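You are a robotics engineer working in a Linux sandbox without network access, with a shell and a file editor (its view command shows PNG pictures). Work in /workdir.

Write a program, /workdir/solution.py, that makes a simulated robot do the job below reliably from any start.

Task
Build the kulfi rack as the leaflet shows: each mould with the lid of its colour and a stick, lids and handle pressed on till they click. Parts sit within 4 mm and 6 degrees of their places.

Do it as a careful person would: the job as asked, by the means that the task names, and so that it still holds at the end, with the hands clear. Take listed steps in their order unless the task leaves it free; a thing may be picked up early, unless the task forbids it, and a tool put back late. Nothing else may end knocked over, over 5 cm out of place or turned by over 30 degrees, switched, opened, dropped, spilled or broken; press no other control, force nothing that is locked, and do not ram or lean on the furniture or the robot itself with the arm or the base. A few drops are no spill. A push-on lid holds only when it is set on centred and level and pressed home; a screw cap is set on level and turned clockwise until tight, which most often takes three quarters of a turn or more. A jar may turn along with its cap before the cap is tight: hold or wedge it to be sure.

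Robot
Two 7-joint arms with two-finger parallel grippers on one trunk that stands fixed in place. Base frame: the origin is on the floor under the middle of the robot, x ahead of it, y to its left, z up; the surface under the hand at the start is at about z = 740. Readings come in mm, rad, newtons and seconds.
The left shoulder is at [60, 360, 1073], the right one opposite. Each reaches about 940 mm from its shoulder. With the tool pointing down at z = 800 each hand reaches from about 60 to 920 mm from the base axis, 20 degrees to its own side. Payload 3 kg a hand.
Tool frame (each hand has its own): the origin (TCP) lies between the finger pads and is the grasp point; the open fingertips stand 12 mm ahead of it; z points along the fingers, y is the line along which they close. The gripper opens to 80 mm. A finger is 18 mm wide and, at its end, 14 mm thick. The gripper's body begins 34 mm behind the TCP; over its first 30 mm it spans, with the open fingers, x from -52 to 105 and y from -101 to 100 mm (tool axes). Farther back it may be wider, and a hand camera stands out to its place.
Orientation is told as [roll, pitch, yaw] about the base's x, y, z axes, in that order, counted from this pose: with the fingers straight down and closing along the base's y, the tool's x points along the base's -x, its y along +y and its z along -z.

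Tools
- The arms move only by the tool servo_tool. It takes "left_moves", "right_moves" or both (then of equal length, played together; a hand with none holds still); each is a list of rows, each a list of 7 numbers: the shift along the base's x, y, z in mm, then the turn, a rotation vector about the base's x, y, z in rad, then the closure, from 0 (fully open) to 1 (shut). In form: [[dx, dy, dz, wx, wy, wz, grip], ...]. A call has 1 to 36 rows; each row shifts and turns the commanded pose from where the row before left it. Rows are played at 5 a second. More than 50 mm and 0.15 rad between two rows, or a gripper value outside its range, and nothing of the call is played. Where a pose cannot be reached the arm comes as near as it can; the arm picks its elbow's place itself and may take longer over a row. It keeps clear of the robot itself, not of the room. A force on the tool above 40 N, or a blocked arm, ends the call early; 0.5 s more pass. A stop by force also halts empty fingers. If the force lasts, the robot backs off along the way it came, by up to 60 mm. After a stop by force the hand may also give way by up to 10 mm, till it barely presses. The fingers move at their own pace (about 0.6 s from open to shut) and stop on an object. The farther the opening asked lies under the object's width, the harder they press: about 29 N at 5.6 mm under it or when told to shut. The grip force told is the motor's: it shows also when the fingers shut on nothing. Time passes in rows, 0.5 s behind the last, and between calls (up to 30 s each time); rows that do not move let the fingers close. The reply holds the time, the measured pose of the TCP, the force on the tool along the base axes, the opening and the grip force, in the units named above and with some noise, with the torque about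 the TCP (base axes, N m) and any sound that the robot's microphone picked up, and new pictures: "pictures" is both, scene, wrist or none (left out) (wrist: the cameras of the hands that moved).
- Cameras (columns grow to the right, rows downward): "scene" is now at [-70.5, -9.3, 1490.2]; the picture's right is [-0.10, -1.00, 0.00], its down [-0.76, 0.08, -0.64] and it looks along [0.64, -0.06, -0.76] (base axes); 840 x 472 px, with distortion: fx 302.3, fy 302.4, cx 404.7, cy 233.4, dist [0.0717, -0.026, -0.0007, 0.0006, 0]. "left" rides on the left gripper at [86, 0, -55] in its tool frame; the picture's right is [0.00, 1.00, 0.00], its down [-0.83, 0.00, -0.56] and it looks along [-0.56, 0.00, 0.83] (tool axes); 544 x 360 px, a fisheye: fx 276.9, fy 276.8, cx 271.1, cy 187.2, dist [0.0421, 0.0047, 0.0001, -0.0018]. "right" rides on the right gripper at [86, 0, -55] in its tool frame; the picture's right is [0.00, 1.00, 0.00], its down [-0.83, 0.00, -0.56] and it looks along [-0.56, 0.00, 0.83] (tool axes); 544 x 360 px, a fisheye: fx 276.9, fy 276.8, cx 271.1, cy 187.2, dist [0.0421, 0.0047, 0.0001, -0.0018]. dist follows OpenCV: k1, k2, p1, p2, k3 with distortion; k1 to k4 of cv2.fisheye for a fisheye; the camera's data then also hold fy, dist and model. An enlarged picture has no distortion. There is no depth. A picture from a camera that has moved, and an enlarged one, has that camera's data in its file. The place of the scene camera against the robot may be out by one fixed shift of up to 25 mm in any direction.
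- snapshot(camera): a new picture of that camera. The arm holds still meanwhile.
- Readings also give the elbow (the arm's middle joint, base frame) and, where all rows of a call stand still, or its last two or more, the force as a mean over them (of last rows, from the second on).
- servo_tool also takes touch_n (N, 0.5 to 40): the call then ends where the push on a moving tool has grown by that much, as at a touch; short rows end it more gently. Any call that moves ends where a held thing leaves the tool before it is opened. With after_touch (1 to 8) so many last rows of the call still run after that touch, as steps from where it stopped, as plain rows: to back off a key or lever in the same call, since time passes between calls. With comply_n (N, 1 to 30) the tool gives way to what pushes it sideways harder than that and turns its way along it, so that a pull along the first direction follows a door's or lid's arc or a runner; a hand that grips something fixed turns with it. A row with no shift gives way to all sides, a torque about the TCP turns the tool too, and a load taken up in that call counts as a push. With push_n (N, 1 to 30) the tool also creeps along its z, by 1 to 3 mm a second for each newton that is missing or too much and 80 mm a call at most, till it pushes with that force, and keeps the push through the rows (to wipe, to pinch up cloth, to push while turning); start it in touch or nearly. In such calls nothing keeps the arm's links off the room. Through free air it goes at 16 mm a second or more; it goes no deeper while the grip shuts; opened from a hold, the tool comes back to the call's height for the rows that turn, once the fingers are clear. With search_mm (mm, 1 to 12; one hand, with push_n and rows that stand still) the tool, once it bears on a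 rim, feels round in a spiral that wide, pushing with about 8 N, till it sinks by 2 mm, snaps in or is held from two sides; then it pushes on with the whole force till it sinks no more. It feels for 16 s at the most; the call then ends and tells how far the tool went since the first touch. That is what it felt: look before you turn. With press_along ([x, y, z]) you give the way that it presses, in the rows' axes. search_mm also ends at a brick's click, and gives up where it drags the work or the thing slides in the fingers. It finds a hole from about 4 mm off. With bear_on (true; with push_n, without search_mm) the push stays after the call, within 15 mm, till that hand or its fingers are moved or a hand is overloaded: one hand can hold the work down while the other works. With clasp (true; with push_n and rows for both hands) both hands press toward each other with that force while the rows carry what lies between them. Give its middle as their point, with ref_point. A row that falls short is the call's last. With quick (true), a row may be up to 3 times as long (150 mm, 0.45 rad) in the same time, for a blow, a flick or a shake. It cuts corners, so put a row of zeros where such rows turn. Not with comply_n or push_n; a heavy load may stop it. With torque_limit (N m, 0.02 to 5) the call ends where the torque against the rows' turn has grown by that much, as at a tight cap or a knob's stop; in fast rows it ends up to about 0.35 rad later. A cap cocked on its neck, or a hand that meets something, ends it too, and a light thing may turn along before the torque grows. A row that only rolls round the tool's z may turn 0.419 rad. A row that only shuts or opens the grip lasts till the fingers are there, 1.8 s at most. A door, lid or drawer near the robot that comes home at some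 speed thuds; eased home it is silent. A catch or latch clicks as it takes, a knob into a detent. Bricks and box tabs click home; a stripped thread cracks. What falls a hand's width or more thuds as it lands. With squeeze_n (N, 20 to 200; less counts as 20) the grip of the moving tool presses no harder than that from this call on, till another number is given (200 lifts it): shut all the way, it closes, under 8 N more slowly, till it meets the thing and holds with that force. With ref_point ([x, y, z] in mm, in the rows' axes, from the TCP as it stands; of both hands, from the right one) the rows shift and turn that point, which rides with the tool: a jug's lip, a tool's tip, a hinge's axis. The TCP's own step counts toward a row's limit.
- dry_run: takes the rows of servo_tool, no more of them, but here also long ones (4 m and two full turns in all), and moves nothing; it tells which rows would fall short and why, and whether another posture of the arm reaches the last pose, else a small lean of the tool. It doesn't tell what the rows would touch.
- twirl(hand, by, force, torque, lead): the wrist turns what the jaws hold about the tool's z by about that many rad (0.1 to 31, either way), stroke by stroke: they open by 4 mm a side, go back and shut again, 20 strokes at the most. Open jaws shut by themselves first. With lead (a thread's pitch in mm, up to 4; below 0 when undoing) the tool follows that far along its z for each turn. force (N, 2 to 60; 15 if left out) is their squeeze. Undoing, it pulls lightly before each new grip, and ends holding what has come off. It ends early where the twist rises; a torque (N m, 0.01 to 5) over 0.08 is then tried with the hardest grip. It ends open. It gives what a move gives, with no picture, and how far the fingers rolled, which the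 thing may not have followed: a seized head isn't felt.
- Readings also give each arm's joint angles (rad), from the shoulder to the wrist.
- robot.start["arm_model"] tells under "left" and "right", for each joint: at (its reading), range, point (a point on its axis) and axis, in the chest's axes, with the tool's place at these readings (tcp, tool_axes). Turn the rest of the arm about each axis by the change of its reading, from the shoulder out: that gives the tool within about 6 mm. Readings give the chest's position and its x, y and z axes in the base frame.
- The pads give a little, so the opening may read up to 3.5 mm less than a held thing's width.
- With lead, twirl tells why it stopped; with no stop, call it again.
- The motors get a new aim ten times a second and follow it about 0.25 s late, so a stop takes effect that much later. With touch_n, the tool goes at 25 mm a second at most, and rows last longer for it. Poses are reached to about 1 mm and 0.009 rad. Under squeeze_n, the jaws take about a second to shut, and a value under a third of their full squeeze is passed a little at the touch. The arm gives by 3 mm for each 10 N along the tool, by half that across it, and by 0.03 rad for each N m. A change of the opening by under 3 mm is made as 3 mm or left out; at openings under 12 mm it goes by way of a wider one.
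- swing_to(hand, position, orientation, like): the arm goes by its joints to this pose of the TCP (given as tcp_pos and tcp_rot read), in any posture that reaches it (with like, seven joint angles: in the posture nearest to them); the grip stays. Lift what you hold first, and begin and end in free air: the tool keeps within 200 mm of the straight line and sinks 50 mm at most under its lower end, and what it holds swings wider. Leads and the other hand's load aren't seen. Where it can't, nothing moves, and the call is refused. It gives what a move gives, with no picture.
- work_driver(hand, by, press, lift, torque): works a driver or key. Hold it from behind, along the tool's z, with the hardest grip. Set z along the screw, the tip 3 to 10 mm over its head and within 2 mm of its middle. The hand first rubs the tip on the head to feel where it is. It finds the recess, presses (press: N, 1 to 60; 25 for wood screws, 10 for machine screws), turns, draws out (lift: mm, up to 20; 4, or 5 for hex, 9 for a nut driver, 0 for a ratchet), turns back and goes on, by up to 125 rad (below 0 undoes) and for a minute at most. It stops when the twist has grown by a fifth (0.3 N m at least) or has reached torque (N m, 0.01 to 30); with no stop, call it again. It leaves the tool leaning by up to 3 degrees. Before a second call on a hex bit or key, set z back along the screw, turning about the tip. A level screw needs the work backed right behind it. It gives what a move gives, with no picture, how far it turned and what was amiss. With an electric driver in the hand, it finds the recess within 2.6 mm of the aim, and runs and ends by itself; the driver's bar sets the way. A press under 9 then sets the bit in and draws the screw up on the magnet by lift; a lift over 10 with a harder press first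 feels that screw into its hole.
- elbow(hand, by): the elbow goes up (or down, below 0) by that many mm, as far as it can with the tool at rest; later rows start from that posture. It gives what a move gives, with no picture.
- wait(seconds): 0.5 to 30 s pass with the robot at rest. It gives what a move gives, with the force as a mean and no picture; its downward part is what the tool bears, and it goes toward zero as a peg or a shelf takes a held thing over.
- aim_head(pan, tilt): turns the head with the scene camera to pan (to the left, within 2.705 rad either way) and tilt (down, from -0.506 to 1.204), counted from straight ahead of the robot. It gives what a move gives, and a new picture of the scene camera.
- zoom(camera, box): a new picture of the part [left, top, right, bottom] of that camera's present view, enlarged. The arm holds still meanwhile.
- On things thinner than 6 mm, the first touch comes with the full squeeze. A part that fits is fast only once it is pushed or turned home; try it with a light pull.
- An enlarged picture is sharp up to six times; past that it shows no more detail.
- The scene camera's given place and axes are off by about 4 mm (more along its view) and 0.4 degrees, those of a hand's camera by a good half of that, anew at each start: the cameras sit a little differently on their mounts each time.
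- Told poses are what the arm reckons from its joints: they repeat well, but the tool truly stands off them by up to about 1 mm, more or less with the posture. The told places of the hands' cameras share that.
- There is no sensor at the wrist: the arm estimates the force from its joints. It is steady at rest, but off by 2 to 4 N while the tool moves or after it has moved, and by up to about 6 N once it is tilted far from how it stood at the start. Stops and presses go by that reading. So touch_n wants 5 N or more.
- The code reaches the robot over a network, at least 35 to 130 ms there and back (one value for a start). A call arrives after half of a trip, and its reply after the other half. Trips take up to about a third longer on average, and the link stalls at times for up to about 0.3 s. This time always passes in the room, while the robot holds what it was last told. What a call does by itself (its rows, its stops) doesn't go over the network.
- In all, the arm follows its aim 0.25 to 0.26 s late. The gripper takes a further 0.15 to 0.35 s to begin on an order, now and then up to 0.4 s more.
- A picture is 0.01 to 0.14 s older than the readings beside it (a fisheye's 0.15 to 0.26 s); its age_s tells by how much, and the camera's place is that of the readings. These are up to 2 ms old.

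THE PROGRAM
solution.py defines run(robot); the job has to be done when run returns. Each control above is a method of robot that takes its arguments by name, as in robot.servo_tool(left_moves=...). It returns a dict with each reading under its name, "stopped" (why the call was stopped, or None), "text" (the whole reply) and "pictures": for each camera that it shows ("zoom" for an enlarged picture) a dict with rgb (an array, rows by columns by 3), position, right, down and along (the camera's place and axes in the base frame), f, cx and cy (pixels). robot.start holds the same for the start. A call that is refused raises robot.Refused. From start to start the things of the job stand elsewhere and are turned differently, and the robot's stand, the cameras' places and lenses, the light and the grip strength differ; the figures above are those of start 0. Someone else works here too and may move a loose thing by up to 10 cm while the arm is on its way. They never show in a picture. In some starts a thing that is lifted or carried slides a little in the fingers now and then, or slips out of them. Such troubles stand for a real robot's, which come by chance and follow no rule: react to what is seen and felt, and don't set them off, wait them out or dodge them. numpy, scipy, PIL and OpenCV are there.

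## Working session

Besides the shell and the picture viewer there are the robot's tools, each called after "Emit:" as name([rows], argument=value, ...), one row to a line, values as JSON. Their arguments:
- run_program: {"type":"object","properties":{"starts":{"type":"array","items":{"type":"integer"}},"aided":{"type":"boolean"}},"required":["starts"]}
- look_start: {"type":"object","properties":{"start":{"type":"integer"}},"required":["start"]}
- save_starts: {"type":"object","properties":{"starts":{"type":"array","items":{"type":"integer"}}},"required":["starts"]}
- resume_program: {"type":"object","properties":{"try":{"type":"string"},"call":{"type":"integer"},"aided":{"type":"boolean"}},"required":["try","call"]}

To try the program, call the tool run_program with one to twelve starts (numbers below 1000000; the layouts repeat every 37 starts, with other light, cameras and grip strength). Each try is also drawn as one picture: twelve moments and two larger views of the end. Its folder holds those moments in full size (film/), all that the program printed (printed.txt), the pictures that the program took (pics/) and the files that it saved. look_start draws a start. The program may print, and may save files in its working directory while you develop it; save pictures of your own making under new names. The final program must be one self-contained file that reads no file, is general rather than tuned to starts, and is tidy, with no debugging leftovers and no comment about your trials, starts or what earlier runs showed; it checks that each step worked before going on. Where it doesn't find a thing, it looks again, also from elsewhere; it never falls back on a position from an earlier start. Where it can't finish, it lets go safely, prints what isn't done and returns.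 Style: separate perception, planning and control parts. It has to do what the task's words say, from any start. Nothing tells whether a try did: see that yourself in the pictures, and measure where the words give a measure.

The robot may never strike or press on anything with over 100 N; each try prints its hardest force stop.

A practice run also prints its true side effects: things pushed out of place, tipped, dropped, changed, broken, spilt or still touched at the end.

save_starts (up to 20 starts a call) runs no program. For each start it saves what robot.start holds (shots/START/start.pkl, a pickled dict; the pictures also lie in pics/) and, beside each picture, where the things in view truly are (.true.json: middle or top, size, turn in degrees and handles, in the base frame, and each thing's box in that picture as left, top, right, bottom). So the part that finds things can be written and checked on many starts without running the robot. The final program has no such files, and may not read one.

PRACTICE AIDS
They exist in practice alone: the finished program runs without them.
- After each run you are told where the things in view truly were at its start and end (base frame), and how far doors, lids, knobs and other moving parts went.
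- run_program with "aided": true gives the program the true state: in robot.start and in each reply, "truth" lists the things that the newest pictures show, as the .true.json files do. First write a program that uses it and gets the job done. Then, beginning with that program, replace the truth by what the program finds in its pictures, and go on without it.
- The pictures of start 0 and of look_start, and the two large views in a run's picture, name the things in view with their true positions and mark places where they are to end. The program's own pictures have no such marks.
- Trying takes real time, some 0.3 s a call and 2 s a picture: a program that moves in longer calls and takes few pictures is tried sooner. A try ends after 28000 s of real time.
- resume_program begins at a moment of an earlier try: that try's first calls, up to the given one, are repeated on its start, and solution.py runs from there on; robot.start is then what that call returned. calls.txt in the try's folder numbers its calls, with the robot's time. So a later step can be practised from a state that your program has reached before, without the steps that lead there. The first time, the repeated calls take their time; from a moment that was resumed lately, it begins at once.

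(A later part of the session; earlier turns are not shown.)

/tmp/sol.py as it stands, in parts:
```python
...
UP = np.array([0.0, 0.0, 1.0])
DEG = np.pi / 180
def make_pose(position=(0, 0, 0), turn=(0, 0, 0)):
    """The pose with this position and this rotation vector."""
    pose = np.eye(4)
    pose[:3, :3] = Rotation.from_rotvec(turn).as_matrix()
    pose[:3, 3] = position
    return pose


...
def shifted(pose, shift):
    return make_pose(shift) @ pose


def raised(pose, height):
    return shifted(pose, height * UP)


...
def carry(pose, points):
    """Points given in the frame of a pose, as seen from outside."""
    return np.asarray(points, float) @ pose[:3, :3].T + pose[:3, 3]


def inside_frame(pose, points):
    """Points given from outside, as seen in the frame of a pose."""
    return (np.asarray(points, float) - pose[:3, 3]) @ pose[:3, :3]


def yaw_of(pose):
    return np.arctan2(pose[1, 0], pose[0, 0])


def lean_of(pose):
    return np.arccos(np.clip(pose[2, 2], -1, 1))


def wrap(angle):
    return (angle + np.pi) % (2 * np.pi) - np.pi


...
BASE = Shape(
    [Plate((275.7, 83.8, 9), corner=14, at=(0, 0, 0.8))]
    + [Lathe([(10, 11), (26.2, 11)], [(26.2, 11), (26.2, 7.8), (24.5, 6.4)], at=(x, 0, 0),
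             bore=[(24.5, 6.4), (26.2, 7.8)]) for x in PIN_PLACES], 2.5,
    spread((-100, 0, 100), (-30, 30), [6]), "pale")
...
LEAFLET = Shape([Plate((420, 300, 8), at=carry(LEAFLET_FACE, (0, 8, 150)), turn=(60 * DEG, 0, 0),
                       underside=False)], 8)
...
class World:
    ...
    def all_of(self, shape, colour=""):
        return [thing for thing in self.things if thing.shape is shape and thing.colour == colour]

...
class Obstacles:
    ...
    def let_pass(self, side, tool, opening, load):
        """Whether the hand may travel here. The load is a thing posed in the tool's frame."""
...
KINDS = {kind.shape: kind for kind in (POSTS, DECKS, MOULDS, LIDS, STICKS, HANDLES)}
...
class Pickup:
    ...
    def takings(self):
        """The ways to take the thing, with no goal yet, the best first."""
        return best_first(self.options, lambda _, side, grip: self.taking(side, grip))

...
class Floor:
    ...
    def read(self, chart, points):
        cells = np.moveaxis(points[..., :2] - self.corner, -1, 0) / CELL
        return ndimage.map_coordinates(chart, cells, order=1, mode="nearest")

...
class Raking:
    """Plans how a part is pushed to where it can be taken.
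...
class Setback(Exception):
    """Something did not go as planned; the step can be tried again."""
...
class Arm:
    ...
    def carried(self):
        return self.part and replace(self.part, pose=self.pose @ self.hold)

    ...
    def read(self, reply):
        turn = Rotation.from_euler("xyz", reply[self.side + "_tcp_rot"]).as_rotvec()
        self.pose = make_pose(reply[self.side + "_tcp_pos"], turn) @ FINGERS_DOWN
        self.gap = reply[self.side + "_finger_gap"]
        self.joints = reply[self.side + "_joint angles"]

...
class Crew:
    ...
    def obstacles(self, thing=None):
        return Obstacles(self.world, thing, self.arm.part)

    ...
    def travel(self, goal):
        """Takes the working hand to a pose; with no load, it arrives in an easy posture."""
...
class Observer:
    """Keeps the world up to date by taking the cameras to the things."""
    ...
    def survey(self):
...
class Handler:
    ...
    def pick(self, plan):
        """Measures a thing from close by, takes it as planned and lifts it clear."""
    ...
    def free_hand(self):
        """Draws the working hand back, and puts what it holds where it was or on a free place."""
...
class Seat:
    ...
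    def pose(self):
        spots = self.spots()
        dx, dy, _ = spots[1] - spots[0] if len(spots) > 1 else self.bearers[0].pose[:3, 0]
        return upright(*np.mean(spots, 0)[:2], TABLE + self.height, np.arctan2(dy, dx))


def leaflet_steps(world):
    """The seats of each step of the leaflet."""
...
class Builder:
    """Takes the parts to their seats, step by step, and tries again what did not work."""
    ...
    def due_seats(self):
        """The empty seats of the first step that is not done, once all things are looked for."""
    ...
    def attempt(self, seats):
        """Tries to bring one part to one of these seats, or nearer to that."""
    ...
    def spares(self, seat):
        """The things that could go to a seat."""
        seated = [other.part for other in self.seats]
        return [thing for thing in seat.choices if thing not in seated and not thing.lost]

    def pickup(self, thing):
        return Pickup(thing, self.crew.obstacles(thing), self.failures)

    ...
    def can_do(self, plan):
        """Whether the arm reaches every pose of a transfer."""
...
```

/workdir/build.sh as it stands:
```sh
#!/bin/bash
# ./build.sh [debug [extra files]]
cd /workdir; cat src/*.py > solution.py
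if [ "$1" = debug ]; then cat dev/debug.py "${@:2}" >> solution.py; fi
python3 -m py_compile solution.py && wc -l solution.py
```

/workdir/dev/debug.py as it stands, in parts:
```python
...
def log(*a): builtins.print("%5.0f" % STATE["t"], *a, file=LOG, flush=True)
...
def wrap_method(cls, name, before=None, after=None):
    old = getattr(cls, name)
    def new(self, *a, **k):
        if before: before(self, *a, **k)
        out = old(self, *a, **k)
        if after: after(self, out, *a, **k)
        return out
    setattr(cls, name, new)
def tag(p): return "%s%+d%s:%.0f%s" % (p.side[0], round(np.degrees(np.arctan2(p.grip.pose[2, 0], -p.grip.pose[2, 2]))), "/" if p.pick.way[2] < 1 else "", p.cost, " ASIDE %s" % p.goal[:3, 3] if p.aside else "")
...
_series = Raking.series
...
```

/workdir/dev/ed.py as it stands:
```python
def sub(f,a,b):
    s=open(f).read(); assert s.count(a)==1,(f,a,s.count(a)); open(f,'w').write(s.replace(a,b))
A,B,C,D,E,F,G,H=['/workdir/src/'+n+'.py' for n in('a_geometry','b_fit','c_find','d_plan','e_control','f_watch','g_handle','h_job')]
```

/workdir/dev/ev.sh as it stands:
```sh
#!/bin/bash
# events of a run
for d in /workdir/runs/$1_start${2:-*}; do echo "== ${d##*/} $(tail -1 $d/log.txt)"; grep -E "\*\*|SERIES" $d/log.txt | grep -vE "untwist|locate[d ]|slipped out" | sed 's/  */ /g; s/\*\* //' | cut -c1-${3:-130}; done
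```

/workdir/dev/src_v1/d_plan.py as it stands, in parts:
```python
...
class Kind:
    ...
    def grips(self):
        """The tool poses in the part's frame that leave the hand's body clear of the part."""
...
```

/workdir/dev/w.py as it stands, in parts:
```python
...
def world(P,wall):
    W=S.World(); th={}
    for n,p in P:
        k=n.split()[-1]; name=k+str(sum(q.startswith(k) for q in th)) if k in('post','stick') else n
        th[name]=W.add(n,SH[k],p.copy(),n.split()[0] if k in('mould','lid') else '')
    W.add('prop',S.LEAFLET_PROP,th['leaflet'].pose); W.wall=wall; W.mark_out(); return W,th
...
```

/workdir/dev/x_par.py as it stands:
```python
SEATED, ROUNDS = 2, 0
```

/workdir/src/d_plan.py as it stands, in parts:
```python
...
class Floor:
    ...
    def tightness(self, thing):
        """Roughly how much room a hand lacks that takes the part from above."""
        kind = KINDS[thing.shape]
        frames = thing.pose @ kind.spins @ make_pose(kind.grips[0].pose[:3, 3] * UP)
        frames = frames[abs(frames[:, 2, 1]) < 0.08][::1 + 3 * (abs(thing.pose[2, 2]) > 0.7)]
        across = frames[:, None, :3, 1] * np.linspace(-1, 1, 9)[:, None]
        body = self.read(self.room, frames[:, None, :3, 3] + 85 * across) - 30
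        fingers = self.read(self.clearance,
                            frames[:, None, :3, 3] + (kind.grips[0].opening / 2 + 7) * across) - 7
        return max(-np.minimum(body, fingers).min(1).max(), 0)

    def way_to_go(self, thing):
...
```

```bash
cd /workdir/dev; cat > /tmp/e5.py <<'E'
from ed import *
sub(D,'''        kind = KINDS[thing.shape]
        frames = thing.pose @ kind.spins @ make_pose(kind.grips[0].pose[:3, 3] * UP)
        frames = frames[abs(frames[:, 2, 1]) < 0.08][::1 + 3 * (abs(thing.pose[2, 2]) > 0.7)]
        across = frames[:, None, :3, 1] * np.linspace(-1, 1, 9)[:, None]
        body = self.read(self.room, frames[:, None, :3, 3] + 85 * across) - 30
        fingers = self.read(self.clearance,
                            frames[:, None, :3, 3] + (kind.grips[0].opening / 2 + 7) * across) - 7
        return max(-np.minimum(body, fingers).min(1).max(), 0)
''','''        kind, rooms = KINDS[thing.shape], []
        for grip in {grip.width: grip for grip in kind.grips[::-1]}.values():
            tools = thing.pose @ kind.spins @ grip.pose
            tools = tools[abs(tools[:, 2, 1]) < 0.08]
            tools = tools[::1 + len(tools) // 13]
            centres = carry(thing.pose, grip.pose[:3, 3] * UP)
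            across = tools[:, None, :3, 1] * np.linspace(-1, 1, 9)[:, None]
            body = self.read(self.room, centres + 85 * across) - 30
            fingers = self.read(self.clearance, centres + (grip.opening / 2 + 7) * across) - 7
            rooms += list(np.minimum(body, fingers).min(1))
        return max(-max(rooms), 0)
''')
E
PYTHONPATH=. python3 /tmp/e5.py
cat > x_corridor.py <<'E'


# ---- practice only: drops parts behind the base on purpose
RNG = np.random.default_rng(int(time.time() * 1000) % 2 ** 31)
def in_base(p): return inside_frame(STATE["world"].all_of(BASE)[0].pose, p).round().astype(int)
def direction(t): L = np.linalg.inv(STATE["world"].all_of(BASE)[0].pose) @ t.pose; return round(np.degrees(np.arctan2(L[1, 2], L[0, 2])) % 360)
def _where(self, out, t, e):
    key = t.name.split()[-1]
    T = [u for u in STATE["truth"] if u["name"].endswith(key) and t.colour in u["name"]]
    u = min(T, key=lambda u: np.linalg.norm(u["centre"] - t.middle)) if T else None
    log("** LANDED", t.name, out, in_base(t.middle), "lean %.0f" % (lean_of(t.pose) / DEG), "dir", direction(t), "leaf %.0f" % -inside_frame(self.world.all_of(LEAFLET)[0].pose, t.middle)[1], *(("TRUE", in_base(u["centre"]), u["tilt"]) if u else ()))
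    WORLDS.append(dict(things=[(o.name, o.colour, o.pose, o.lost, self.world.things.index(o.carrier) if o.carrier else None) for o in self.world.things], at=self.world.things.index(t), wall=self.world.wall, borders=self.world.borders, t=STATE["t"]))
    pickle.dump(WORLDS, open("worlds.pkl", "wb"))
WORLDS = []
wrap_method(Observer, "locate", after=_where)
def series(self):
    for out in _series(self):
        STATE["series"] = out; yield out
Raking.series = series
_look_at_hold = Observer.look_at_hold
def look_at_hold(self):
    if traceback.extract_stack()[-2].name == "rake":
        k = STATE["series"][0]
        log("** STROKE of", len(STATE["series"]), "at", in_base(k.contact)[:2], "z%.0f" % inside_frame(STATE["raked"].pose, k.contact)[2], "way %.0f" % np.degrees(wrap(np.arctan2(k.way[1], k.way[0]) - yaw_of(self.world.all_of(BASE)[0].pose))), "len", k.length, "lean %.0f" % (lean_of(k.rake) / DEG), "->", in_base(k.after.middle)[:2], direction(k.after))
    _look_at_hold(self)
Observer.look_at_hold = look_at_hold
wrap_method(Builder, "rake_out", before=lambda s, t, p: STATE.update(raked=t))
wrap_method(Builder, "transfer", before=lambda s, seat, p: log("** TAKE", seat.name, "w%d" % p.grip.width, tag(p)) if p.cost > 25 or p.grip.passes else None)
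def carry_on(self):
    while seats := self.due_seats():
        seats = [seat for seat in seats if seat.patience > 0 and seat.ready]
        if not seats: raise Setback("the next step can't be done")
        self.attempt(seats)
_choose = Builder.choose_rake
def choose_rake(self, seats):
    try: return _choose(self, seats)
    except Setback:
        for s in seats: s.patience -= 5
        raise
Builder.choose_rake = choose_rake
def drop(self, thing, x, y, h):
    plan = next((p for p in self.pickup(thing).takings() if self.can_do(p)), None)
    if not plan: raise Setback("no plan")
    self.handler.pick(plan); arm = self.crew.arm
    B = self.world.all_of(BASE)[0].pose
    goal = shifted(arm.aim, carry(B, (x, y, h)) - arm.carried.middle)
    while not self.crew.obstacles().let_pass(arm.side, goal, arm.gap, arm.load) and goal[2, 3] < 1000: goal = raised(goal, 10)
    self.crew.travel(goal)
    a = RNG.uniform(0, 2 * np.pi); drift = RNG.uniform(0, 4) * np.array([np.cos(a), np.sin(a), 0])
    rows = arm.rows([shifted(arm.aim, k * (drift + 2 * UP)) for k in range(1, 8)])
    for r in rows[arm.side + "_moves"]: r[6] = 1 - min(plan.grip.width + 9, 80) / 80
    arm.read(arm.robot.servo_tool(**rows)); arm.aim = arm.pose
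    log("** DROPPED", thing.name, in_base(arm.carried.middle))
    thing.lost_at = arm.carried.middle; arm.part = None; arm.opening = plan.grip.opening
def build(self):
    STATE.update(world=self.world, builder=self)
    self.observer.survey()
    steps = leaflet_steps(self.world)
    for index, rounds in PLAN:
        self.steps = steps[:index]; carry_on(self); self.steps = steps[:index + 1]
        for n in range(rounds):
            for seat in self.seats: seat.patience = 10
            self.observer.sweeps = 0
            seat = steps[index][n % len(steps[index])]
            self.steps = steps[:index] + [[s for s in steps[index] if s.part or s is seat]]
            try: drop(self, seat.part or self.spares(seat)[0], RNG.uniform(-120, 120), RNG.uniform(45, 100), 110)
            except Setback as why: log("** drop failed", why); self.handler.free_hand()
            t0 = STATE["t"]; carry_on(self); log("** RECOVERED in %.0f s" % (STATE["t"] - t0))
Builder.build = build
_run2 = run
def run(robot):
    builtins_print, builtins.print = builtins.print, (lambda *a, **k: builtins_print(*a, **k) if "file" in k else None)
    _run2(robot)
    builtins.print = builtins_print
E
cd ..; printf 'PLAN = [(0, 4)]\n' > dev/x_par.py; ./build.sh debug dev/x_corridor.py dev/x_par.py
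```

```text
3021 solution.py
```

Emit:
run_program(starts=[2,0,4,9,17,19,24,33], aided=true)

```text
start 2: the program ran to its end; ended at 1301 s after 559 calls; force stops 0; side effects: none; picture: runs/043_start2/film.png
truly, at the start (base frame, mm): kulfi rack base middle [702.0, 68.0, 753.0], turned -136.0 degrees; rack post middle [638.0, -142.0, 782.0], turned -148.0 degrees; rack post middle [577.0, -181.0, 782.0], turned -148.0 degrees; holed deck middle [586.0, 162.0, 762.0], turned -135.0 degrees; orange kulfi mould middle [816.0, 249.0, 782.0], turned -162.0 degrees; bamboo stick middle [675.0, -166.0, 810.0], turned -148.0 degrees; green kulfi mould middle [867.0, 310.0, 782.0], turned -9.0 degrees; bamboo stick middle [644.0, -186.0, 810.0], turned -148.0 degrees; pink kulfi mould middle [754.0, 315.0, 782.0], turned 54.0 degrees; bamboo stick middle [614.0, -205.0, 810.0], turned -148.0 degrees; purple kulfi mould middle [872.0, 203.0, 782.0], turned 14.0 degrees; bamboo stick middle [583.0, -224.0, 810.0], turned -148.0 degrees; orange mould lid middle [412.0, -72.0, 749.0], turned 168.0 degrees; green mould lid middle [487.0, -15.0, 749.0], turned -89.0 degrees; pink mould lid middle [485.0, -136.0, 749.0], turned -103.0 degrees; purple mould lid middle [555.0, -74.0, 749.0], turned -134.0 degrees
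truly, at the end (base frame, mm): kulfi rack base middle [702.0, 68.0, 753.0], turned -136.0 degrees; rack post middle [790.0, 153.0, 784.0], turned -174.0 degrees; rack post middle [614.0, -16.0, 784.0], turned 69.0 degrees; holed deck middle [586.0, 162.0, 762.0], turned -135.0 degrees; orange kulfi mould middle [816.0, 249.0, 782.0], turned -162.0 degrees; bamboo stick middle [672.0, -167.0, 810.0], turned -146.0 degrees; green kulfi mould middle [867.0, 310.0, 782.0], turned -9.0 degrees; bamboo stick middle [642.0, -188.0, 811.0], turned -141.0 degrees; pink kulfi mould middle [754.0, 315.0, 782.0], turned 54.0 degrees; bamboo stick middle [612.0, -207.0, 810.0], turned -147.0 degrees; purple kulfi mould middle [872.0, 203.0, 782.0], turned 14.0 degrees; bamboo stick middle [582.0, -229.0, 810.0], turned -144.0 degrees; orange mould lid middle [412.0, -72.0, 749.0], turned 168.0 degrees; green mould lid middle [487.0, -15.0, 749.0], turned -89.0 degrees; pink mould lid middle [485.0, -136.0, 749.0], turned -103.0 degrees; purple mould lid middle [555.0, -74.0, 749.0], turned -134.0 degrees

start 0: the program ran to its end; ended at 674 s after 301 calls; force stops 0; side effects: none; picture: runs/043_start0/film.png
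truly, at the start (base frame, mm): kulfi rack base middle [643.0, -99.0, 753.0], turned -135.0 degrees; rack post middle [553.0, -315.0, 782.0], turned -142.0 degrees; rack post middle [497.0, -360.0, 782.0], turned -142.0 degrees; holed deck middle [517.0, 25.0, 762.0], turned -135.0 degrees; orange kulfi mould middle [815.0, 12.0, 782.0], turned 180.0 degrees; bamboo stick middle [592.0, -336.0, 810.0], turned -142.0 degrees; green kulfi mould middle [726.0, 112.0, 782.0], turned -127.0 degrees; bamboo stick middle [564.0, -358.0, 810.0], turned -142.0 degrees; pink kulfi mould middle [823.0, 127.0, 782.0], turned -154.0 degrees; bamboo stick middle [536.0, -380.0, 810.0], turned -142.0 degrees; purple kulfi mould middle [753.0, 233.0, 782.0], turned 120.0 degrees; bamboo stick middle [507.0, -403.0, 810.0], turned -142.0 degrees; orange mould lid middle [361.0, -203.0, 749.0], turned -171.0 degrees; green mould lid middle [385.0, -112.0, 749.0], turned -136.0 degrees; pink mould lid middle [447.0, -296.0, 749.0], turned 147.0 degrees; purple mould lid middle [484.0, -215.0, 749.0], turned -67.0 degrees
truly, at the end (base frame, mm): kulfi rack base middle [643.0, -99.0, 753.0], turned -135.0 degrees; rack post middle [557.0, -186.0, 784.0], turned 39.0 degrees; rack post middle [730.0, -13.0, 784.0], turned -16.0 degrees; holed deck middle [517.0, 25.0, 762.0], turned -135.0 degrees; orange kulfi mould middle [815.0, 12.0, 782.0], turned 180.0 degrees; bamboo stick middle [594.0, -335.0, 810.0], turned -142.0 degrees; green kulfi mould middle [726.0, 112.0, 782.0], turned -127.0 degrees; bamboo stick middle [565.0, -357.0, 810.0], turned -142.0 degrees; pink kulfi mould middle [823.0, 127.0, 782.0], turned -154.0 degrees; bamboo stick middle [537.0, -379.0, 810.0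], turned -143.0 degrees; purple kulfi mould middle [753.0, 233.0, 782.0], turned 120.0 degrees; bamboo stick middle [507.0, -403.0, 810.0], turned -143.0 degrees; orange mould lid middle [361.0, -203.0, 749.0], turned -171.0 degrees; green mould lid middle [385.0, -112.0, 749.0], turned -136.0 degrees; pink mould lid middle [447.0, -296.0, 749.0], turned 147.0 degrees; purple mould lid middle [484.0, -215.0, 749.0], turned -67.0 degrees

start 4: the program ran to its end; ended at 1105 s after 439 calls; force stops 0; side effects: none; picture: runs/043_start4/film.png
truly, at the start (base frame, mm): kulfi rack base middle [692.0, -147.0, 753.0], turned -129.0 degrees; rack post middle [517.0, -279.0, 782.0], turned -129.0 degrees; rack post middle [471.0, -335.0, 782.0], turned -129.0 degrees; holed deck middle [557.0, -46.0, 762.0], turned -123.0 degrees; orange kulfi mould middle [717.0, 85.0, 782.0], turned 68.0 degrees; bamboo stick middle [559.0, -291.0, 810.0], turned -129.0 degrees; green kulfi mould middle [740.0, 238.0, 782.0], turned -166.0 degrees; bamboo stick middle [536.0, -319.0, 810.0], turned -129.0 degrees; pink kulfi mould middle [801.0, 192.0, 782.0], turned -15.0 degrees; bamboo stick middle [514.0, -347.0, 810.0], turned -129.0 degrees; purple kulfi mould middle [890.0, 79.0, 782.0], turned -150.0 degrees; bamboo stick middle [491.0, -374.0, 810.0], turned -129.0 degrees; orange mould lid middle [747.0, -359.0, 749.0], turned -79.0 degrees; green mould lid middle [595.0, -424.0, 749.0], turned 162.0 degrees; pink mould lid middle [374.0, -311.0, 749.0], turned -49.0 degrees; purple mould lid middle [446.0, -196.0, 749.0], turned 52.0 degrees
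truly, at the end (base frame, mm): kulfi rack base middle [692.0, -147.0, 753.0], turned -129.0 degrees; rack post middle [770.0, -53.0, 784.0], turned -118.0 degrees; rack post middle [615.0, -242.0, 784.0], turned 71.0 degrees; holed deck middle [557.0, -46.0, 762.0], turned -123.0 degrees; orange kulfi mould middle [717.0, 85.0, 782.0], turned 68.0 degrees; bamboo stick middle [557.0, -290.0, 811.0], turned -129.0 degrees; green kulfi mould middle [740.0, 238.0, 782.0], turned -166.0 degrees; bamboo stick middle [536.0, -319.0, 810.0], turned -129.0 degrees; pink kulfi mould middle [801.0, 192.0, 782.0], turned -15.0 degrees; bamboo stick middle [514.0, -347.0, 810.0], turned -129.0 degrees; purple kulfi mould middle [890.0, 79.0, 782.0], turned -150.0 degrees; bamboo stick middle [491.0, -374.0, 810.0], turned -129.0 degrees; orange mould lid middle [747.0, -359.0, 749.0], turned -79.0 degrees; green mould lid middle [595.0, -424.0, 749.0], turned 162.0 degrees; pink mould lid middle [374.0, -311.0, 749.0], turned -49.0 degrees; purple mould lid middle [446.0, -196.0, 749.0], turned 52.0 degrees

start 9: the program ran to its end; ended at 2146 s after 962 calls; force stops 0; side effects: none; picture: runs/043_start9/film.png
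truly, at the start (base frame, mm): kulfi rack base middle [667.0, 35.0, 753.0], turned -135.0 degrees; rack post middle [546.0, -143.0, 782.0], turned -122.0 degrees; rack post middle [508.0, -204.0, 782.0], turned -122.0 degrees; holed deck middle [571.0, 134.0, 762.0], turned -136.0 degrees; orange kulfi mould middle [775.0, 216.0, 782.0], turned 131.0 degrees; bamboo stick middle [590.0, -149.0, 810.0], turned -122.0 degrees; green kulfi mould middle [769.0, 357.0, 782.0], turned 39.0 degrees; bamboo stick middle [571.0, -180.0, 810.0], turned -122.0 degrees; pink kulfi mould middle [884.0, 245.0, 782.0], turned -102.0 degrees; bamboo stick middle [552.0, -210.0, 810.0], turned -122.0 degrees; purple kulfi mould middle [684.0, -77.0, 782.0], turned -30.0 degrees; bamboo stick middle [533.0, -241.0, 810.0], turned -122.0 degrees; orange mould lid middle [354.0, -83.0, 749.0], turned -164.0 degrees; green mould lid middle [500.0, -64.0, 749.0], turned -55.0 degrees; pink mould lid middle [433.0, -110.0, 749.0], turned 149.0 degrees; purple mould lid middle [682.0, -273.0, 749.0], turned 82.0 degrees
truly, at the end (base frame, mm): kulfi rack base middle [667.0, 35.0, 753.0], turned -135.0 degrees; rack post middle [675.0, -82.0, 851.0], turned -178.0 degrees; rack post middle [754.0, 121.0, 784.0], turned 68.0 degrees; holed deck middle [571.0, 134.0, 762.0], turned -136.0 degrees; orange kulfi mould middle [775.0, 216.0, 782.0], turned 131.0 degrees; bamboo stick middle [589.0, -149.0, 810.0], turned -122.0 degrees; green kulfi mould middle [769.0, 357.0, 782.0], turned 39.0 degrees; bamboo stick middle [571.0, -178.0, 811.0], turned -160.0 degrees; pink kulfi mould middle [884.0, 245.0, 782.0], turned -102.0 degrees; bamboo stick middle [551.0, -210.0, 810.0],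 turned -122.0 degrees; purple kulfi mould middle [684.0, -77.0, 782.0], turned -30.0 degrees; bamboo stick middle [532.0, -241.0, 810.0], turned -122.0 degrees; orange mould lid middle [354.0, -83.0, 749.0], turned -164.0 degrees; green mould lid middle [500.0, -64.0, 749.0], turned -55.0 degrees; pink mould lid middle [433.0, -110.0, 749.0], turned 149.0 degrees; purple mould lid middle [682.0, -273.0, 749.0], turned 82.0 degrees

start 17: the program ran to its end; ended at 989 s after 390 calls; force stops 0; side effects: none; picture: runs/043_start17/film.png
truly, at the start (base frame, mm): kulfi rack base middle [649.0, 6.0, 753.0], turned -132.0 degrees; rack post middle [515.0, -196.0, 782.0], turned -138.0 degrees; rack post middle [462.0, -244.0, 782.0], turned -138.0 degrees; holed deck middle [532.0, 96.0, 762.0], turned -137.0 degrees; orange kulfi mould middle [823.0, 148.0, 782.0], turned 132.0 degrees; bamboo stick middle [555.0, -214.0, 810.0], turned -138.0 degrees; green kulfi mould middle [755.0, 227.0, 782.0], turned -21.0 degrees; bamboo stick middle [529.0, -238.0, 810.0], turned -138.0 degrees; pink kulfi mould middle [817.0, 265.0, 782.0], turned 159.0 degrees; bamboo stick middle [502.0, -262.0, 810.0], turned -138.0 degrees; purple kulfi mould middle [696.0, 275.0, 782.0], turned 71.0 degrees; bamboo stick middle [475.0, -286.0, 810.0], turned -138.0 degrees; orange mould lid middle [639.0, -305.0, 749.0], turned 64.0 degrees; green mould lid middle [363.0, -96.0, 749.0], turned -138.0 degrees; pink mould lid middle [412.0, -189.0, 749.0], turned -137.0 degrees; purple mould lid middle [470.0, -126.0, 749.0], turned -104.0 degrees
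truly, at the end (base frame, mm): kulfi rack base middle [649.0, 6.0, 753.0], turned -132.0 degrees; rack post middle [567.0, -84.0, 784.0], turned 49.0 degrees; rack post middle [731.0, 97.0, 784.0], turned 118.0 degrees; holed deck middle [532.0, 96.0, 762.0], turned -137.0 degrees; orange kulfi mould middle [823.0, 148.0, 782.0], turned 132.0 degrees; bamboo stick middle [555.0, -214.0, 810.0], turned -138.0 degrees; green kulfi mould middle [755.0, 227.0, 782.0], turned -21.0 degrees; bamboo stick middle [529.0, -238.0, 810.0], turned -138.0 degrees; pink kulfi mould middle [817.0, 265.0, 782.0], turned 159.0 degrees; bamboo stick middle [502.0, -262.0, 810.0], turned -138.0 degrees; purple kulfi mould middle [696.0, 275.0, 782.0], turned 71.0 degrees; bamboo stick middle [475.0, -286.0, 810.0], turned -138.0 degrees; orange mould lid middle [639.0, -305.0, 749.0], turned 64.0 degrees; green mould lid middle [363.0, -96.0, 749.0], turned -138.0 degrees; pink mould lid middle [412.0, -189.0, 749.0], turned -137.0 degrees; purple mould lid middle [470.0, -126.0, 749.0], turned -104.0 degrees

start 19: the program ran to its end; ended at 1002 s after 441 calls; force stops 0; side effects: none; picture: runs/043_start19/film.png
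truly, at the start (base frame, mm): kulfi rack base middle [691.0, -10.0, 753.0], turned -143.0 degrees; rack post middle [535.0, -153.0, 782.0], turned -140.0 degrees; rack post middle [480.0, -200.0, 782.0], turned -140.0 degrees; holed deck middle [566.0, 119.0, 762.0], turned -137.0 degrees; orange kulfi mould middle [869.0, 142.0, 782.0], turned -85.0 degrees; bamboo stick middle [574.0, -172.0, 810.0], turned -140.0 degrees; green kulfi mould middle [759.0, 197.0, 782.0], turned -149.0 degrees; bamboo stick middle [547.0, -195.0, 810.0], turned -140.0 degrees; pink kulfi mould middle [884.0, 240.0, 782.0], turned 116.0 degrees; bamboo stick middle [520.0, -219.0, 810.0], turned -140.0 degrees; purple kulfi mould middle [712.0, 258.0, 782.0], turned 52.0 degrees; bamboo stick middle [492.0, -242.0, 810.0], turned -140.0 degrees; orange mould lid middle [388.0, -99.0, 749.0], turned 35.0 degrees; green mould lid middle [437.0, -29.0, 749.0], turned -142.0 degrees; pink mould lid middle [430.0, -164.0, 749.0], turned -138.0 degrees; purple mould lid middle [470.0, -114.0, 749.0], turned -136.0 degrees
truly, at the end (base frame, mm): kulfi rack base middle [691.0, -10.0, 753.0], turned -143.0 degrees; rack post middle [593.0, -83.0, 784.0], turned 6.0 degrees; rack post middle [789.0, 62.0, 784.0], turned -136.0 degrees; holed deck middle [566.0, 119.0, 762.0], turned -137.0 degrees; orange kulfi mould middle [869.0, 142.0, 782.0], turned -85.0 degrees; bamboo stick middle [574.0, -172.0, 810.0], turned -139.0 degrees; green kulfi mould middle [759.0, 197.0, 782.0], turned -149.0 degrees; bamboo stick middle [546.0, -197.0, 811.0], turned -137.0 degrees; pink kulfi mould middle [884.0, 240.0, 782.0], turned 116.0 degrees; bamboo stick middle [618.0, 9.0, 754.0],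 turned -107.0 degrees; purple kulfi mould middle [712.0, 258.0, 782.0], turned 52.0 degrees; bamboo stick middle [492.0, -242.0, 810.0], turned -139.0 degrees; orange mould lid middle [388.0, -99.0, 749.0], turned 35.0 degrees; green mould lid middle [437.0, -29.0, 749.0], turned -142.0 degrees; pink mould lid middle [430.0, -164.0, 749.0], turned -138.0 degrees; purple mould lid middle [470.0, -114.0, 749.0], turned -136.0 degrees

start 24: the program ran to its end; ended at 1311 s after 538 calls; force stops 0; side effects: none; picture: runs/043_start24/film.png
truly, at the start (base frame, mm): kulfi rack base middle [645.0, -88.0, 753.0], turned -135.0 degrees; rack post middle [520.0, -268.0, 782.0], turned -138.0 degrees; rack post middle [466.0, -317.0, 782.0], turned -138.0 degrees; holed deck middle [529.0, 8.0, 762.0], turned -128.0 degrees; orange kulfi mould middle [644.0, 159.0, 782.0], turned -28.0 degrees; bamboo stick middle [560.0, -286.0, 810.0], turned -138.0 degrees; green kulfi mould middle [799.0, 60.0, 782.0], turned 106.0 degrees; bamboo stick middle [533.0, -310.0, 810.0], turned -138.0 degrees; pink kulfi mould middle [743.0, 127.0, 782.0], turned -176.0 degrees; bamboo stick middle [507.0, -334.0, 810.0], turned -138.0 degrees; purple kulfi mould middle [730.0, 219.0, 782.0], turned -80.0 degrees; bamboo stick middle [480.0, -358.0, 810.0], turned -138.0 degrees; orange mould lid middle [429.0, -213.0, 749.0], turned -13.0 degrees; green mould lid middle [352.0, -149.0, 749.0], turned 104.0 degrees; pink mould lid middle [382.0, -285.0, 749.0], turned -31.0 degrees; purple mould lid middle [595.0, -346.0, 749.0], turned 146.0 degrees
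truly, at the end (base frame, mm): kulfi rack base middle [645.0, -88.0, 753.0], turned -135.0 degrees; rack post middle [559.0, -174.0, 784.0], turned 173.0 degrees; rack post middle [732.0, -2.0, 784.0], turned -135.0 degrees; holed deck middle [529.0, 8.0, 762.0], turned -128.0 degrees; orange kulfi mould middle [644.0, 159.0, 782.0], turned -28.0 degrees; bamboo stick middle [559.0, -286.0, 810.0], turned -138.0 degrees; green kulfi mould middle [799.0, 60.0, 782.0], turned 106.0 degrees; bamboo stick middle [533.0, -311.0, 811.0], turned -175.0 degrees; pink kulfi mould middle [743.0, 127.0, 782.0], turned -176.0 degrees; bamboo stick middle [507.0, -333.0, 811.0], turned -139.0 degrees; purple kulfi mould middle [730.0, 219.0, 782.0], turned -80.0 degrees; bamboo stick middle [479.0, -359.0, 810.0], turned -138.0 degrees; orange mould lid middle [429.0, -213.0, 749.0], turned -13.0 degrees; green mould lid middle [352.0, -149.0, 749.0], turned 104.0 degrees; pink mould lid middle [382.0, -285.0, 749.0], turned -31.0 degrees; purple mould lid middle [595.0, -346.0, 749.0], turned 146.0 degrees

start 33: the program ran to its end; ended at 1837 s after 853 calls; force stops 1, the hardest at 104 N; side effects: none; picture: runs/043_start33/film.png
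truly, at the start (base frame, mm): kulfi rack base middle [665.0, 29.0, 753.0], turned -86.0 degrees; rack post middle [710.0, -171.0, 782.0], turned -92.0 degrees; rack post middle [707.0, -243.0, 782.0], turned -92.0 degrees; holed deck middle [522.0, 35.0, 762.0], turned -90.0 degrees; orange kulfi mould middle [687.0, 259.0, 782.0], turned 73.0 degrees; bamboo stick middle [750.0, -155.0, 810.0], turned -92.0 degrees; green kulfi mould middle [655.0, 345.0, 782.0], turned 7.0 degrees; bamboo stick middle [749.0, -191.0, 810.0], turned -92.0 degrees; pink kulfi mould middle [532.0, 299.0, 782.0], turned -94.0 degrees; bamboo stick middle [748.0, -226.0, 810.0], turned -92.0 degrees; purple kulfi mould middle [598.0, 235.0, 782.0], turned 94.0 degrees; bamboo stick middle [746.0, -263.0, 810.0], turned -92.0 degrees; orange mould lid middle [635.0, -252.0, 749.0], turned 73.0 degrees; green mould lid middle [511.0, -156.0, 749.0], turned 115.0 degrees; pink mould lid middle [866.0, -156.0, 749.0], turned -154.0 degrees; purple mould lid middle [607.0, -165.0, 749.0], turned -90.0 degrees
truly, at the end (base frame, mm):
```

```bash
cd /workdir; dev/ev.sh 043
```

```text
== 043_start0   674 real 811 s
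 190 DROPPED post [ 10 62 124]
 207 LANDED post True [42 73 9] lean 90 dir 14 leaf 47 TRUE [42 74 9] 90
 278 RECOVERED in 87 s
 305 DROPPED post [ 73 71 124]
 322 LANDED post True [69 75 8] lean 90 dir 14 leaf 44 TRUE [69 75 9] 90
 322 TAKE right post w68 r+0:52
 337 STEP HANDOVER
 437 RECOVERED in 133 s
 468 DROPPED post [-75 79 124]
 482 LANDED post True [-86 77 33] lean 0 dir 106 leaf 47 TRUE [-86 77 34] 0
 517 RECOVERED in 50 s
 534 DROPPED post [102 35 124]
 548 LANDED post True [106 84 8] lean 90 dir 90 leaf 35 TRUE [106 84 9] 90
 553 TAKE right post w12 r+112:22
 576 STEP HANDOVER
 666 RECOVERED in 132 s
 674 The rack is built.
== 043_start17   988 real 1272 s
 191 DROPPED post [-115 62 124]
 219 LANDED post True [-97 108 8] lean 90 dir 43 leaf 26 TRUE [-97 108 8] 90
 289 RECOVERED in 98 s
 328 DROPPED post [-25 87 124]
 347 LANDED post True [-35 87 8] lean 90 dir 43 leaf 41 TRUE [-34 87 9] 90
 363 TAKE right post w18 r+112:52
 380 STEP HANDOVER
 470 RECOVERED in 142 s
 488 DROPPED post [ 28 101 134]
 505 LANDED post True [39 97 9] lean 90 dir 10 leaf 22 TRUE [40 97 9] 90
 546 TAKE left post w68 r+0:71
 554 left post: the post is not where it was
 573 LANDED post True [-44 78 8] lean 90 dir 13 leaf 50 TRUE [-44 78 9] 90
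 579 TAKE left post w68 r+0:65
 623 STEP HANDOVER
 735 RECOVERED in 247 s
 763 DROPPED post [-59 47 124]
 797 LANDED post True [-14 119 9] lean 90 dir 354 leaf 7 TRUE [-14 118 9] 90
 807 TAKE right post w68 l+0:70
 849 STEP HANDOVER
 932 right post: the base is not where it was
 954 LANDED base True [ 0 0 17] lean 0 dir 95 leaf 123 TRUE [ 0 -1 13] 0
 982 RECOVERED in 218 s
 988 The rack is built.
== 043_start19  1002 real 1284 s
 188 drop failed the right arm falls short of its goal
 255 RECOVERED in 51 s
 302 LANDED post True [211 21 42] lean 0 dir 179 leaf 115 TRUE [211 21 43] 0
 339 RECOVERED in 54 s
 368 DROPPED post [-77 67 124]
 414 LANDED post True [-82 63 34] lean 0 dir 152 leaf 33 TRUE [-83 63 33] 0
 452 RECOVERED in 85 s
 481 DROPPED post [-24 85 125]
 499 LANDED post True [-67 72 9] lean 90 dir 215 leaf 28 TRUE [-67 72 9] 90
 499 STEP RAKE post [787.9 -28.4 748.8] r+0:0
 526 STROKE of 1 at [-52 90] z12 way -54 len 20 lean 15 -> [-62 66] 186
 604 LANDED post True [-54 58 9] lean 90 dir 21 leaf 43 TRUE [-57 57 9] 90
 663 LANDED stick True [ 44 -53 14] lean 93 dir 297 leaf 167 TRUE [ 47 -59 14] 93
 675 STEP RAKE post [769.5 -24.9 748.5] r+0:0
 698 STROKE of 1 at [-34 70] z56 way -51 len 10 lean 15 -> [-50 56] 6
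 740 LANDED post True [-55 52 9] lean 90 dir 185 leaf 49 TRUE [-55 52 9] 90
 747 STROKE of 1 at [-89 49] z68 way 5 len 90 lean 15 -> [35 59] 185
 805 LANDED post True [18 52 9] lean 90 dir 180 leaf 59 TRUE [18 52 10] 90
 833 TAKE right post w68 r+0:72
 880 STEP HANDOVER
 994 RECOVERED in 513 s
 1002 The rack is built.
== 043_start2  1301 real 1482 s
 188 DROPPED post [ 79 62 124]
 209 LANDED post True [67 75 34] lean 0 dir 160 leaf 30 TRUE [65 75 34] 0
 260 RECOVERED in 72 s
 292 DROPPED post [-16 69 123]
 347 LANDED post True [-16 55 15] lean 108 dir 78 leaf 53 TRUE [-17 51 16] 71
 357 TAKE right post w12 l-98:17
 374 right post: the fingers closed to 7 mm, not on the post
 393 LANDED post True [-16 54 15] lean 108 dir 78 leaf 53 TRUE [-17 50 16] 71
 393 TAKE right post w12 l-112:19
 407 right post: the fingers closed to 7 mm, not on the post
 425 LANDED post True [-16 54 15] lean 108 dir 78 leaf 52 TRUE [-16 51 16] 71
 425 TAKE right post w12 l-98:25
 440 right post: the fingers closed to 6 mm, not on the post
 458 LANDED post True [-16 55 15] lean 108 dir 79 leaf 52 TRUE [-16 51 16] 71
 466 TAKE right post w12 r+112:25
 483 right post: the fingers closed to 7 mm, not on the post
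 514 LANDED post True [-15 50 15] lean 71 dir 258 leaf 56 TRUE [-16 51 16] 71
 573 RECOVERED in 282 s
 598 DROPPED post [109 60 124]
 618 LANDED post True [124 108 9] lean 90 dir 75 leaf -3 TRUE [125 108 9] 90
 638 TAKE left post w12 r+98:25
 656 STEP HANDOVER
 751 RECOVERED in 154 s
 780 DROPPED post [ 5 75 143]
 814 LANDED post True [-57 85 9] lean 90 dir 45 leaf 24 TRUE [-59 82 9] 90
 820 STEP RAKE post [802.4 46.4 748.6] l+21:4
 848 STROKE of 1 at [-77 73] z12 way -45 len 20 lean 0 -> [-51 79] 75
 898 LANDED post True [-45 69 8] lean 90 dir 226 leaf 39 TRUE [-46 68 9] 90
 916 STROKE of 1 at [-34 89] z12 way -44 len 20 lean 0 -> [-39 63] 196
 966 LANDED post True [-39 59 8] lean 90 dir 203 leaf 48 TRUE [-40 58 9] 90
 978 STROKE of 1 at [-21 74] z12 way -49 len 10 lean 0 -> [-35 57] 188
 1057 LANDED post True [-34 54 7] lean 91 dir 14 leaf 53 TRUE [-37 53 9] 90
 1065 STROKE of 1 at [-67 46] z0 way 14 len 90 lean 15 -> [54 76] 14
 1124 LANDED post True [30 77 8] lean 90 dir 191 leaf 29 TRUE [29 77 9] 90
 1157 TAKE right post w68 l+0:53
 1183 STEP HANDOVER
 1289 RECOVERED in 509 s
 1301 The rack is built.
== 043_start24  1311 real 1650 s
 214 DROPPED post [ 55 70 123]
 271 LANDED post True [-37 101 8] lean 90 dir 32 leaf 18 TRUE [-40 99 9] 90
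 332 RECOVERED in 117 s
 332 drop failed no plan
 344 STEP RAKE post [ 743. -132.4 748.6] r+0:0
 366 STROKE of 1 at [-41 109] z34 way -58 len 30 lean 0 -> [-20 76] 32
 412 LANDED post True [-21 71 8] lean 90 dir 212 leaf 50 TRUE [-22 71 9] 90
 423 STROKE of 1 at [-37 56] z56 way 122 len 5 lean 0 -> [-21 73] 204
 463 LANDED post True [-26 80 8] lean 90 dir 212 leaf 40 TRUE [-27 80 9] 90
 520 TAKE right post w68 l+0:65
 552 STEP HANDOVER
 643 RECOVERED in 311 s
 661 DROPPED post [ 47 92 124]
 680 LANDED post True [ 99 107 9] lean 90 dir 139 leaf 23 TRUE [101 105 9] 90
 686 TAKE left post w12 r-84:14
 699 left post: the fingers closed to 7 mm, not on the post
 719 LANDED post True [101 101 8] lean 90 dir 319 leaf 25 TRUE [101 101 9] 90
 719 STEP RAKE post [ 644.8 -230.2 748.3] r+0:0
 769 STROKE of 1 at [107 107] z34 way -113 len 30 lean 0 -> [88 75] 304
 813 LANDED post True [83 79 8] lean 90 dir 319 leaf 46 TRUE [83 79 9] 90
 823 STROKE of 1 at [70 98] z12 way -131 len 20 lean 0 -> [77 73] 349
 876 LANDED post True [78 70 8] lean 90 dir 350 leaf 54 TRUE [79 70 9] 90
 932 TAKE left post w68 l+0:70
 950 STEP HANDOVER
 1033 RECOVERED in 372 s
 1058 DROPPED post [ 39 74 124]
 1074 LANDED post True [65 69 9] lean 90 dir 328 leaf 55 TRUE [65 69 9] 90
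 1074 STEP RAKE post [ 648.2 -182.8 748.5] r+0:0
 1099 STROKE of 1 at [81 55] z56 way 58 len 5 lean 15 -> [65 72] 336
 1134 LANDED post True [68 76 9] lean 90 dir 329 leaf 48 TRUE [68 76 9] 90
 1194 TAKE right post w68 l+0:74
 1212 STEP HANDOVER
 1304 RECOVERED in 247 s
 1311 The rack is built.
== 043_start33  1837 real 1939 s
 181 LANDED holder True [241 47 24] lean 0 dir 43 leaf 45
 204 DROPPED post [ 5 78 124]
 221 LANDED post True [44 93 8] lean 90 dir 4 leaf 10 TRUE [45 93 9] 90
 275 RECOVERED in 71 s
 288 drop failed the fingers met something on the way to the post
 306 LANDED post True [43 92 8] lean 90 dir 4 leaf 10 TRUE [44 93 9] 90
 343 TAKE right post w68 l+0:83 ASIDE [ 566.6 -218.9 740. ]
 361 STEP HANDOVER
 492 RECOVERED in 203 s
 520 DROPPED post [-93 64 124]
 536 LANDED post True [-84 19 22] lean 75 dir 287 leaf 93 TRUE [-83 19 23] 74
 546 TAKE left post w18 r-70:52
 567 STEP HANDOVER
 626 left post: the fingers closed to 16 mm, not on the post
 683 LANDED post True [-92 58 11] lean 78 dir 280 leaf 53 TRUE [-92 60 12] 103
 683 TAKE left post w18 l-42:55
 1197 LANDED post False [-122 0 44] lean 0 dir 79 leaf 113 TRUE [-120 8 43] 158
 1352 LANDED post True [-120 7 42] lean 28 dir 61 leaf 105 TRUE [-120 8 43] 158
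 1352 left post: the post did not stay in its seat
 1360 left post: the fingers have no room at the post
 1377 left post: the fingers closed to 17 mm, not on the post
 1398 LANDED post True [-119 9 45] lean 23 dir 73 leaf 104 TRUE [-119 8 43] 158
 1445 RECOVERED in 924 s
 1472 DROPPED post [112 71 123]
 1488 LANDED post True [135 103 8] lean 90 dir 97 leaf -4 TRUE [135 103 9] 90
 1493 STEP RAKE post [776.3 -99.2 748.5] r+0:0
 1511 STROKE of 1 at [131 136] z68 way -83 len 90 lean 15 -> [149 14] 102
 1566 LANDED post True [155 52 9] lean 90 dir 92 leaf 45 TRUE [155 53 9] 90
 1581 STROKE of 1 at [154 86] z68 way -88 len 90 lean 0 -> [157 -38] 92
 1635 LANDED post True [154 -41 8] lean 89 dir 87 leaf 138 TRUE [155 -41 9] 90
 1685 TAKE right post w68 l+0:72 ASIDE [ 565. -218.6 740. ]
 1702 STEP HANDOVER
 1830 RECOVERED in 358 s
 1837 The rack is built.
== 043_start4  1104 real 1309 s
 232 LANDED post True [213 -53 43] lean 0 dir 179 leaf 121 TRUE [212 -52 43] 0
 274 LANDED post True [-51 -9 44] lean 0 dir 203 leaf 107 TRUE [-52 -9 44] 0
 315 RECOVERED in 114 s
 343 DROPPED post [-123 99 124]
 372 LANDED post True [-64 80 9] lean 90 dir 339 leaf 20 TRUE [-64 80 9] 90
 382 TAKE right post w68 r+0:84 ASIDE [668.2 153.9 740. ]
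 429 STEP HANDOVER
 576 RECOVERED in 233 s
 595 DROPPED post [-29 83 144]
 612 LANDED post True [-45 34 19] lean 90 dir 72 leaf 63 TRUE [-47 32 19] 90
 625 TAKE left post w12 l-98:28
 642 left post: the fingers closed to 6 mm, not on the post
 668 LANDED post True [-48 32 18] lean 90 dir 252 leaf 66 TRUE [-49 32 19] 90
 668 TAKE left post w12 r+84:36
 686 STEP HANDOVER
 809 RECOVERED in 213 s
 837 DROPPED post [ 37 44 124]
 854 LANDED post True [72 77 9] lean 90 dir 73 leaf 8 TRUE [72 78 10] 90
 854 TAKE right post w18 r-98:63 ASIDE [668.5 154. 740. ]
 898 STEP HANDOVER
 960 right post: the fingers closed to 17 mm, not on the post
 1023 LANDED post True [313 74 9] lean 90 dir 20 leaf -16 TRUE [313 74 10] 90
 1028 TAKE right post w18 r-42:37
 1097 RECOVERED in 260 s
 1104 The rack is built.
== 043_start9  2146 real 2351 s
 198 DROPPED post [ 84 57 143]
 217 LANDED post True [139 149 8] lean 90 dir 0 leaf 6 TRUE [139 149 9] 90
 266 left post: the post can't be set there as it is held
 288 RECOVERED in 90 s
 332 DROPPED post [-21 47 124]
 353 LANDED post True [-28 51 8] lean 90 dir 359 leaf 103 TRUE [-28 51 9] 90
 365 TAKE right post w68 r+0:86 ASIDE [418.4 -15.7 740. ]
 410 STEP HANDOVER
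 571 RECOVERED in 238 s
 602 DROPPED post [101 43 124]
 618 LANDED post True [100 96 8] lean 90 dir 269 leaf 58 TRUE [100 101 9] 90
 638 STEP RAKE post [ 663.4 -104.3 748.6] r+0:0
 716 STROKE of 3 at [99 63] z68 way 90 len 25 lean 0 -> [100 122] 270
 758 LANDED post True [100 120 9] lean 90 dir 267 leaf 35 TRUE [ 99 123 9] 90
 793 STROKE of 3 at [ 91 120] z34 way -3 len 60 lean 0 -> [160 116] 263
 842 LANDED post True [161 120 9] lean 90 dir 78 leaf 35 TRUE [161 120 9] 90
 867 STROKE of 2 at [155 87] z0 way 60 len 35 lean 0 -> [170 151] 93
 934 LANDED post True [170 149 9] lean 90 dir 101 leaf 6 TRUE [169 150 9] 90
 940 STROKE of 1 at [162 147] z34 way 11 len 90 lean 0 -> [259 166] 101
 998 LANDED post True [265 166 9] lean 90 dir 100 leaf -10 TRUE [265 167 9] 90
 1019 TAKE left post w18 r+84:51
 1038 STEP HANDOVER
 1158 RECOVERED in 557 s
 1187 DROPPED post [ 80 86 153]
 1662 LANDED post False [123 1 44] lean 0 dir 146 leaf 154 TRUE [ 76 89 111] 0
 2129 LANDED post False [123 1 44] lean 0 dir 146 leaf 154 TRUE [ 76 89 111] 0
 2139 right post: no part can be brought there
 2142 right post: no part can be brought there
 2142 Giving up: the next step can't be done
 2146 Not done: right post
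```

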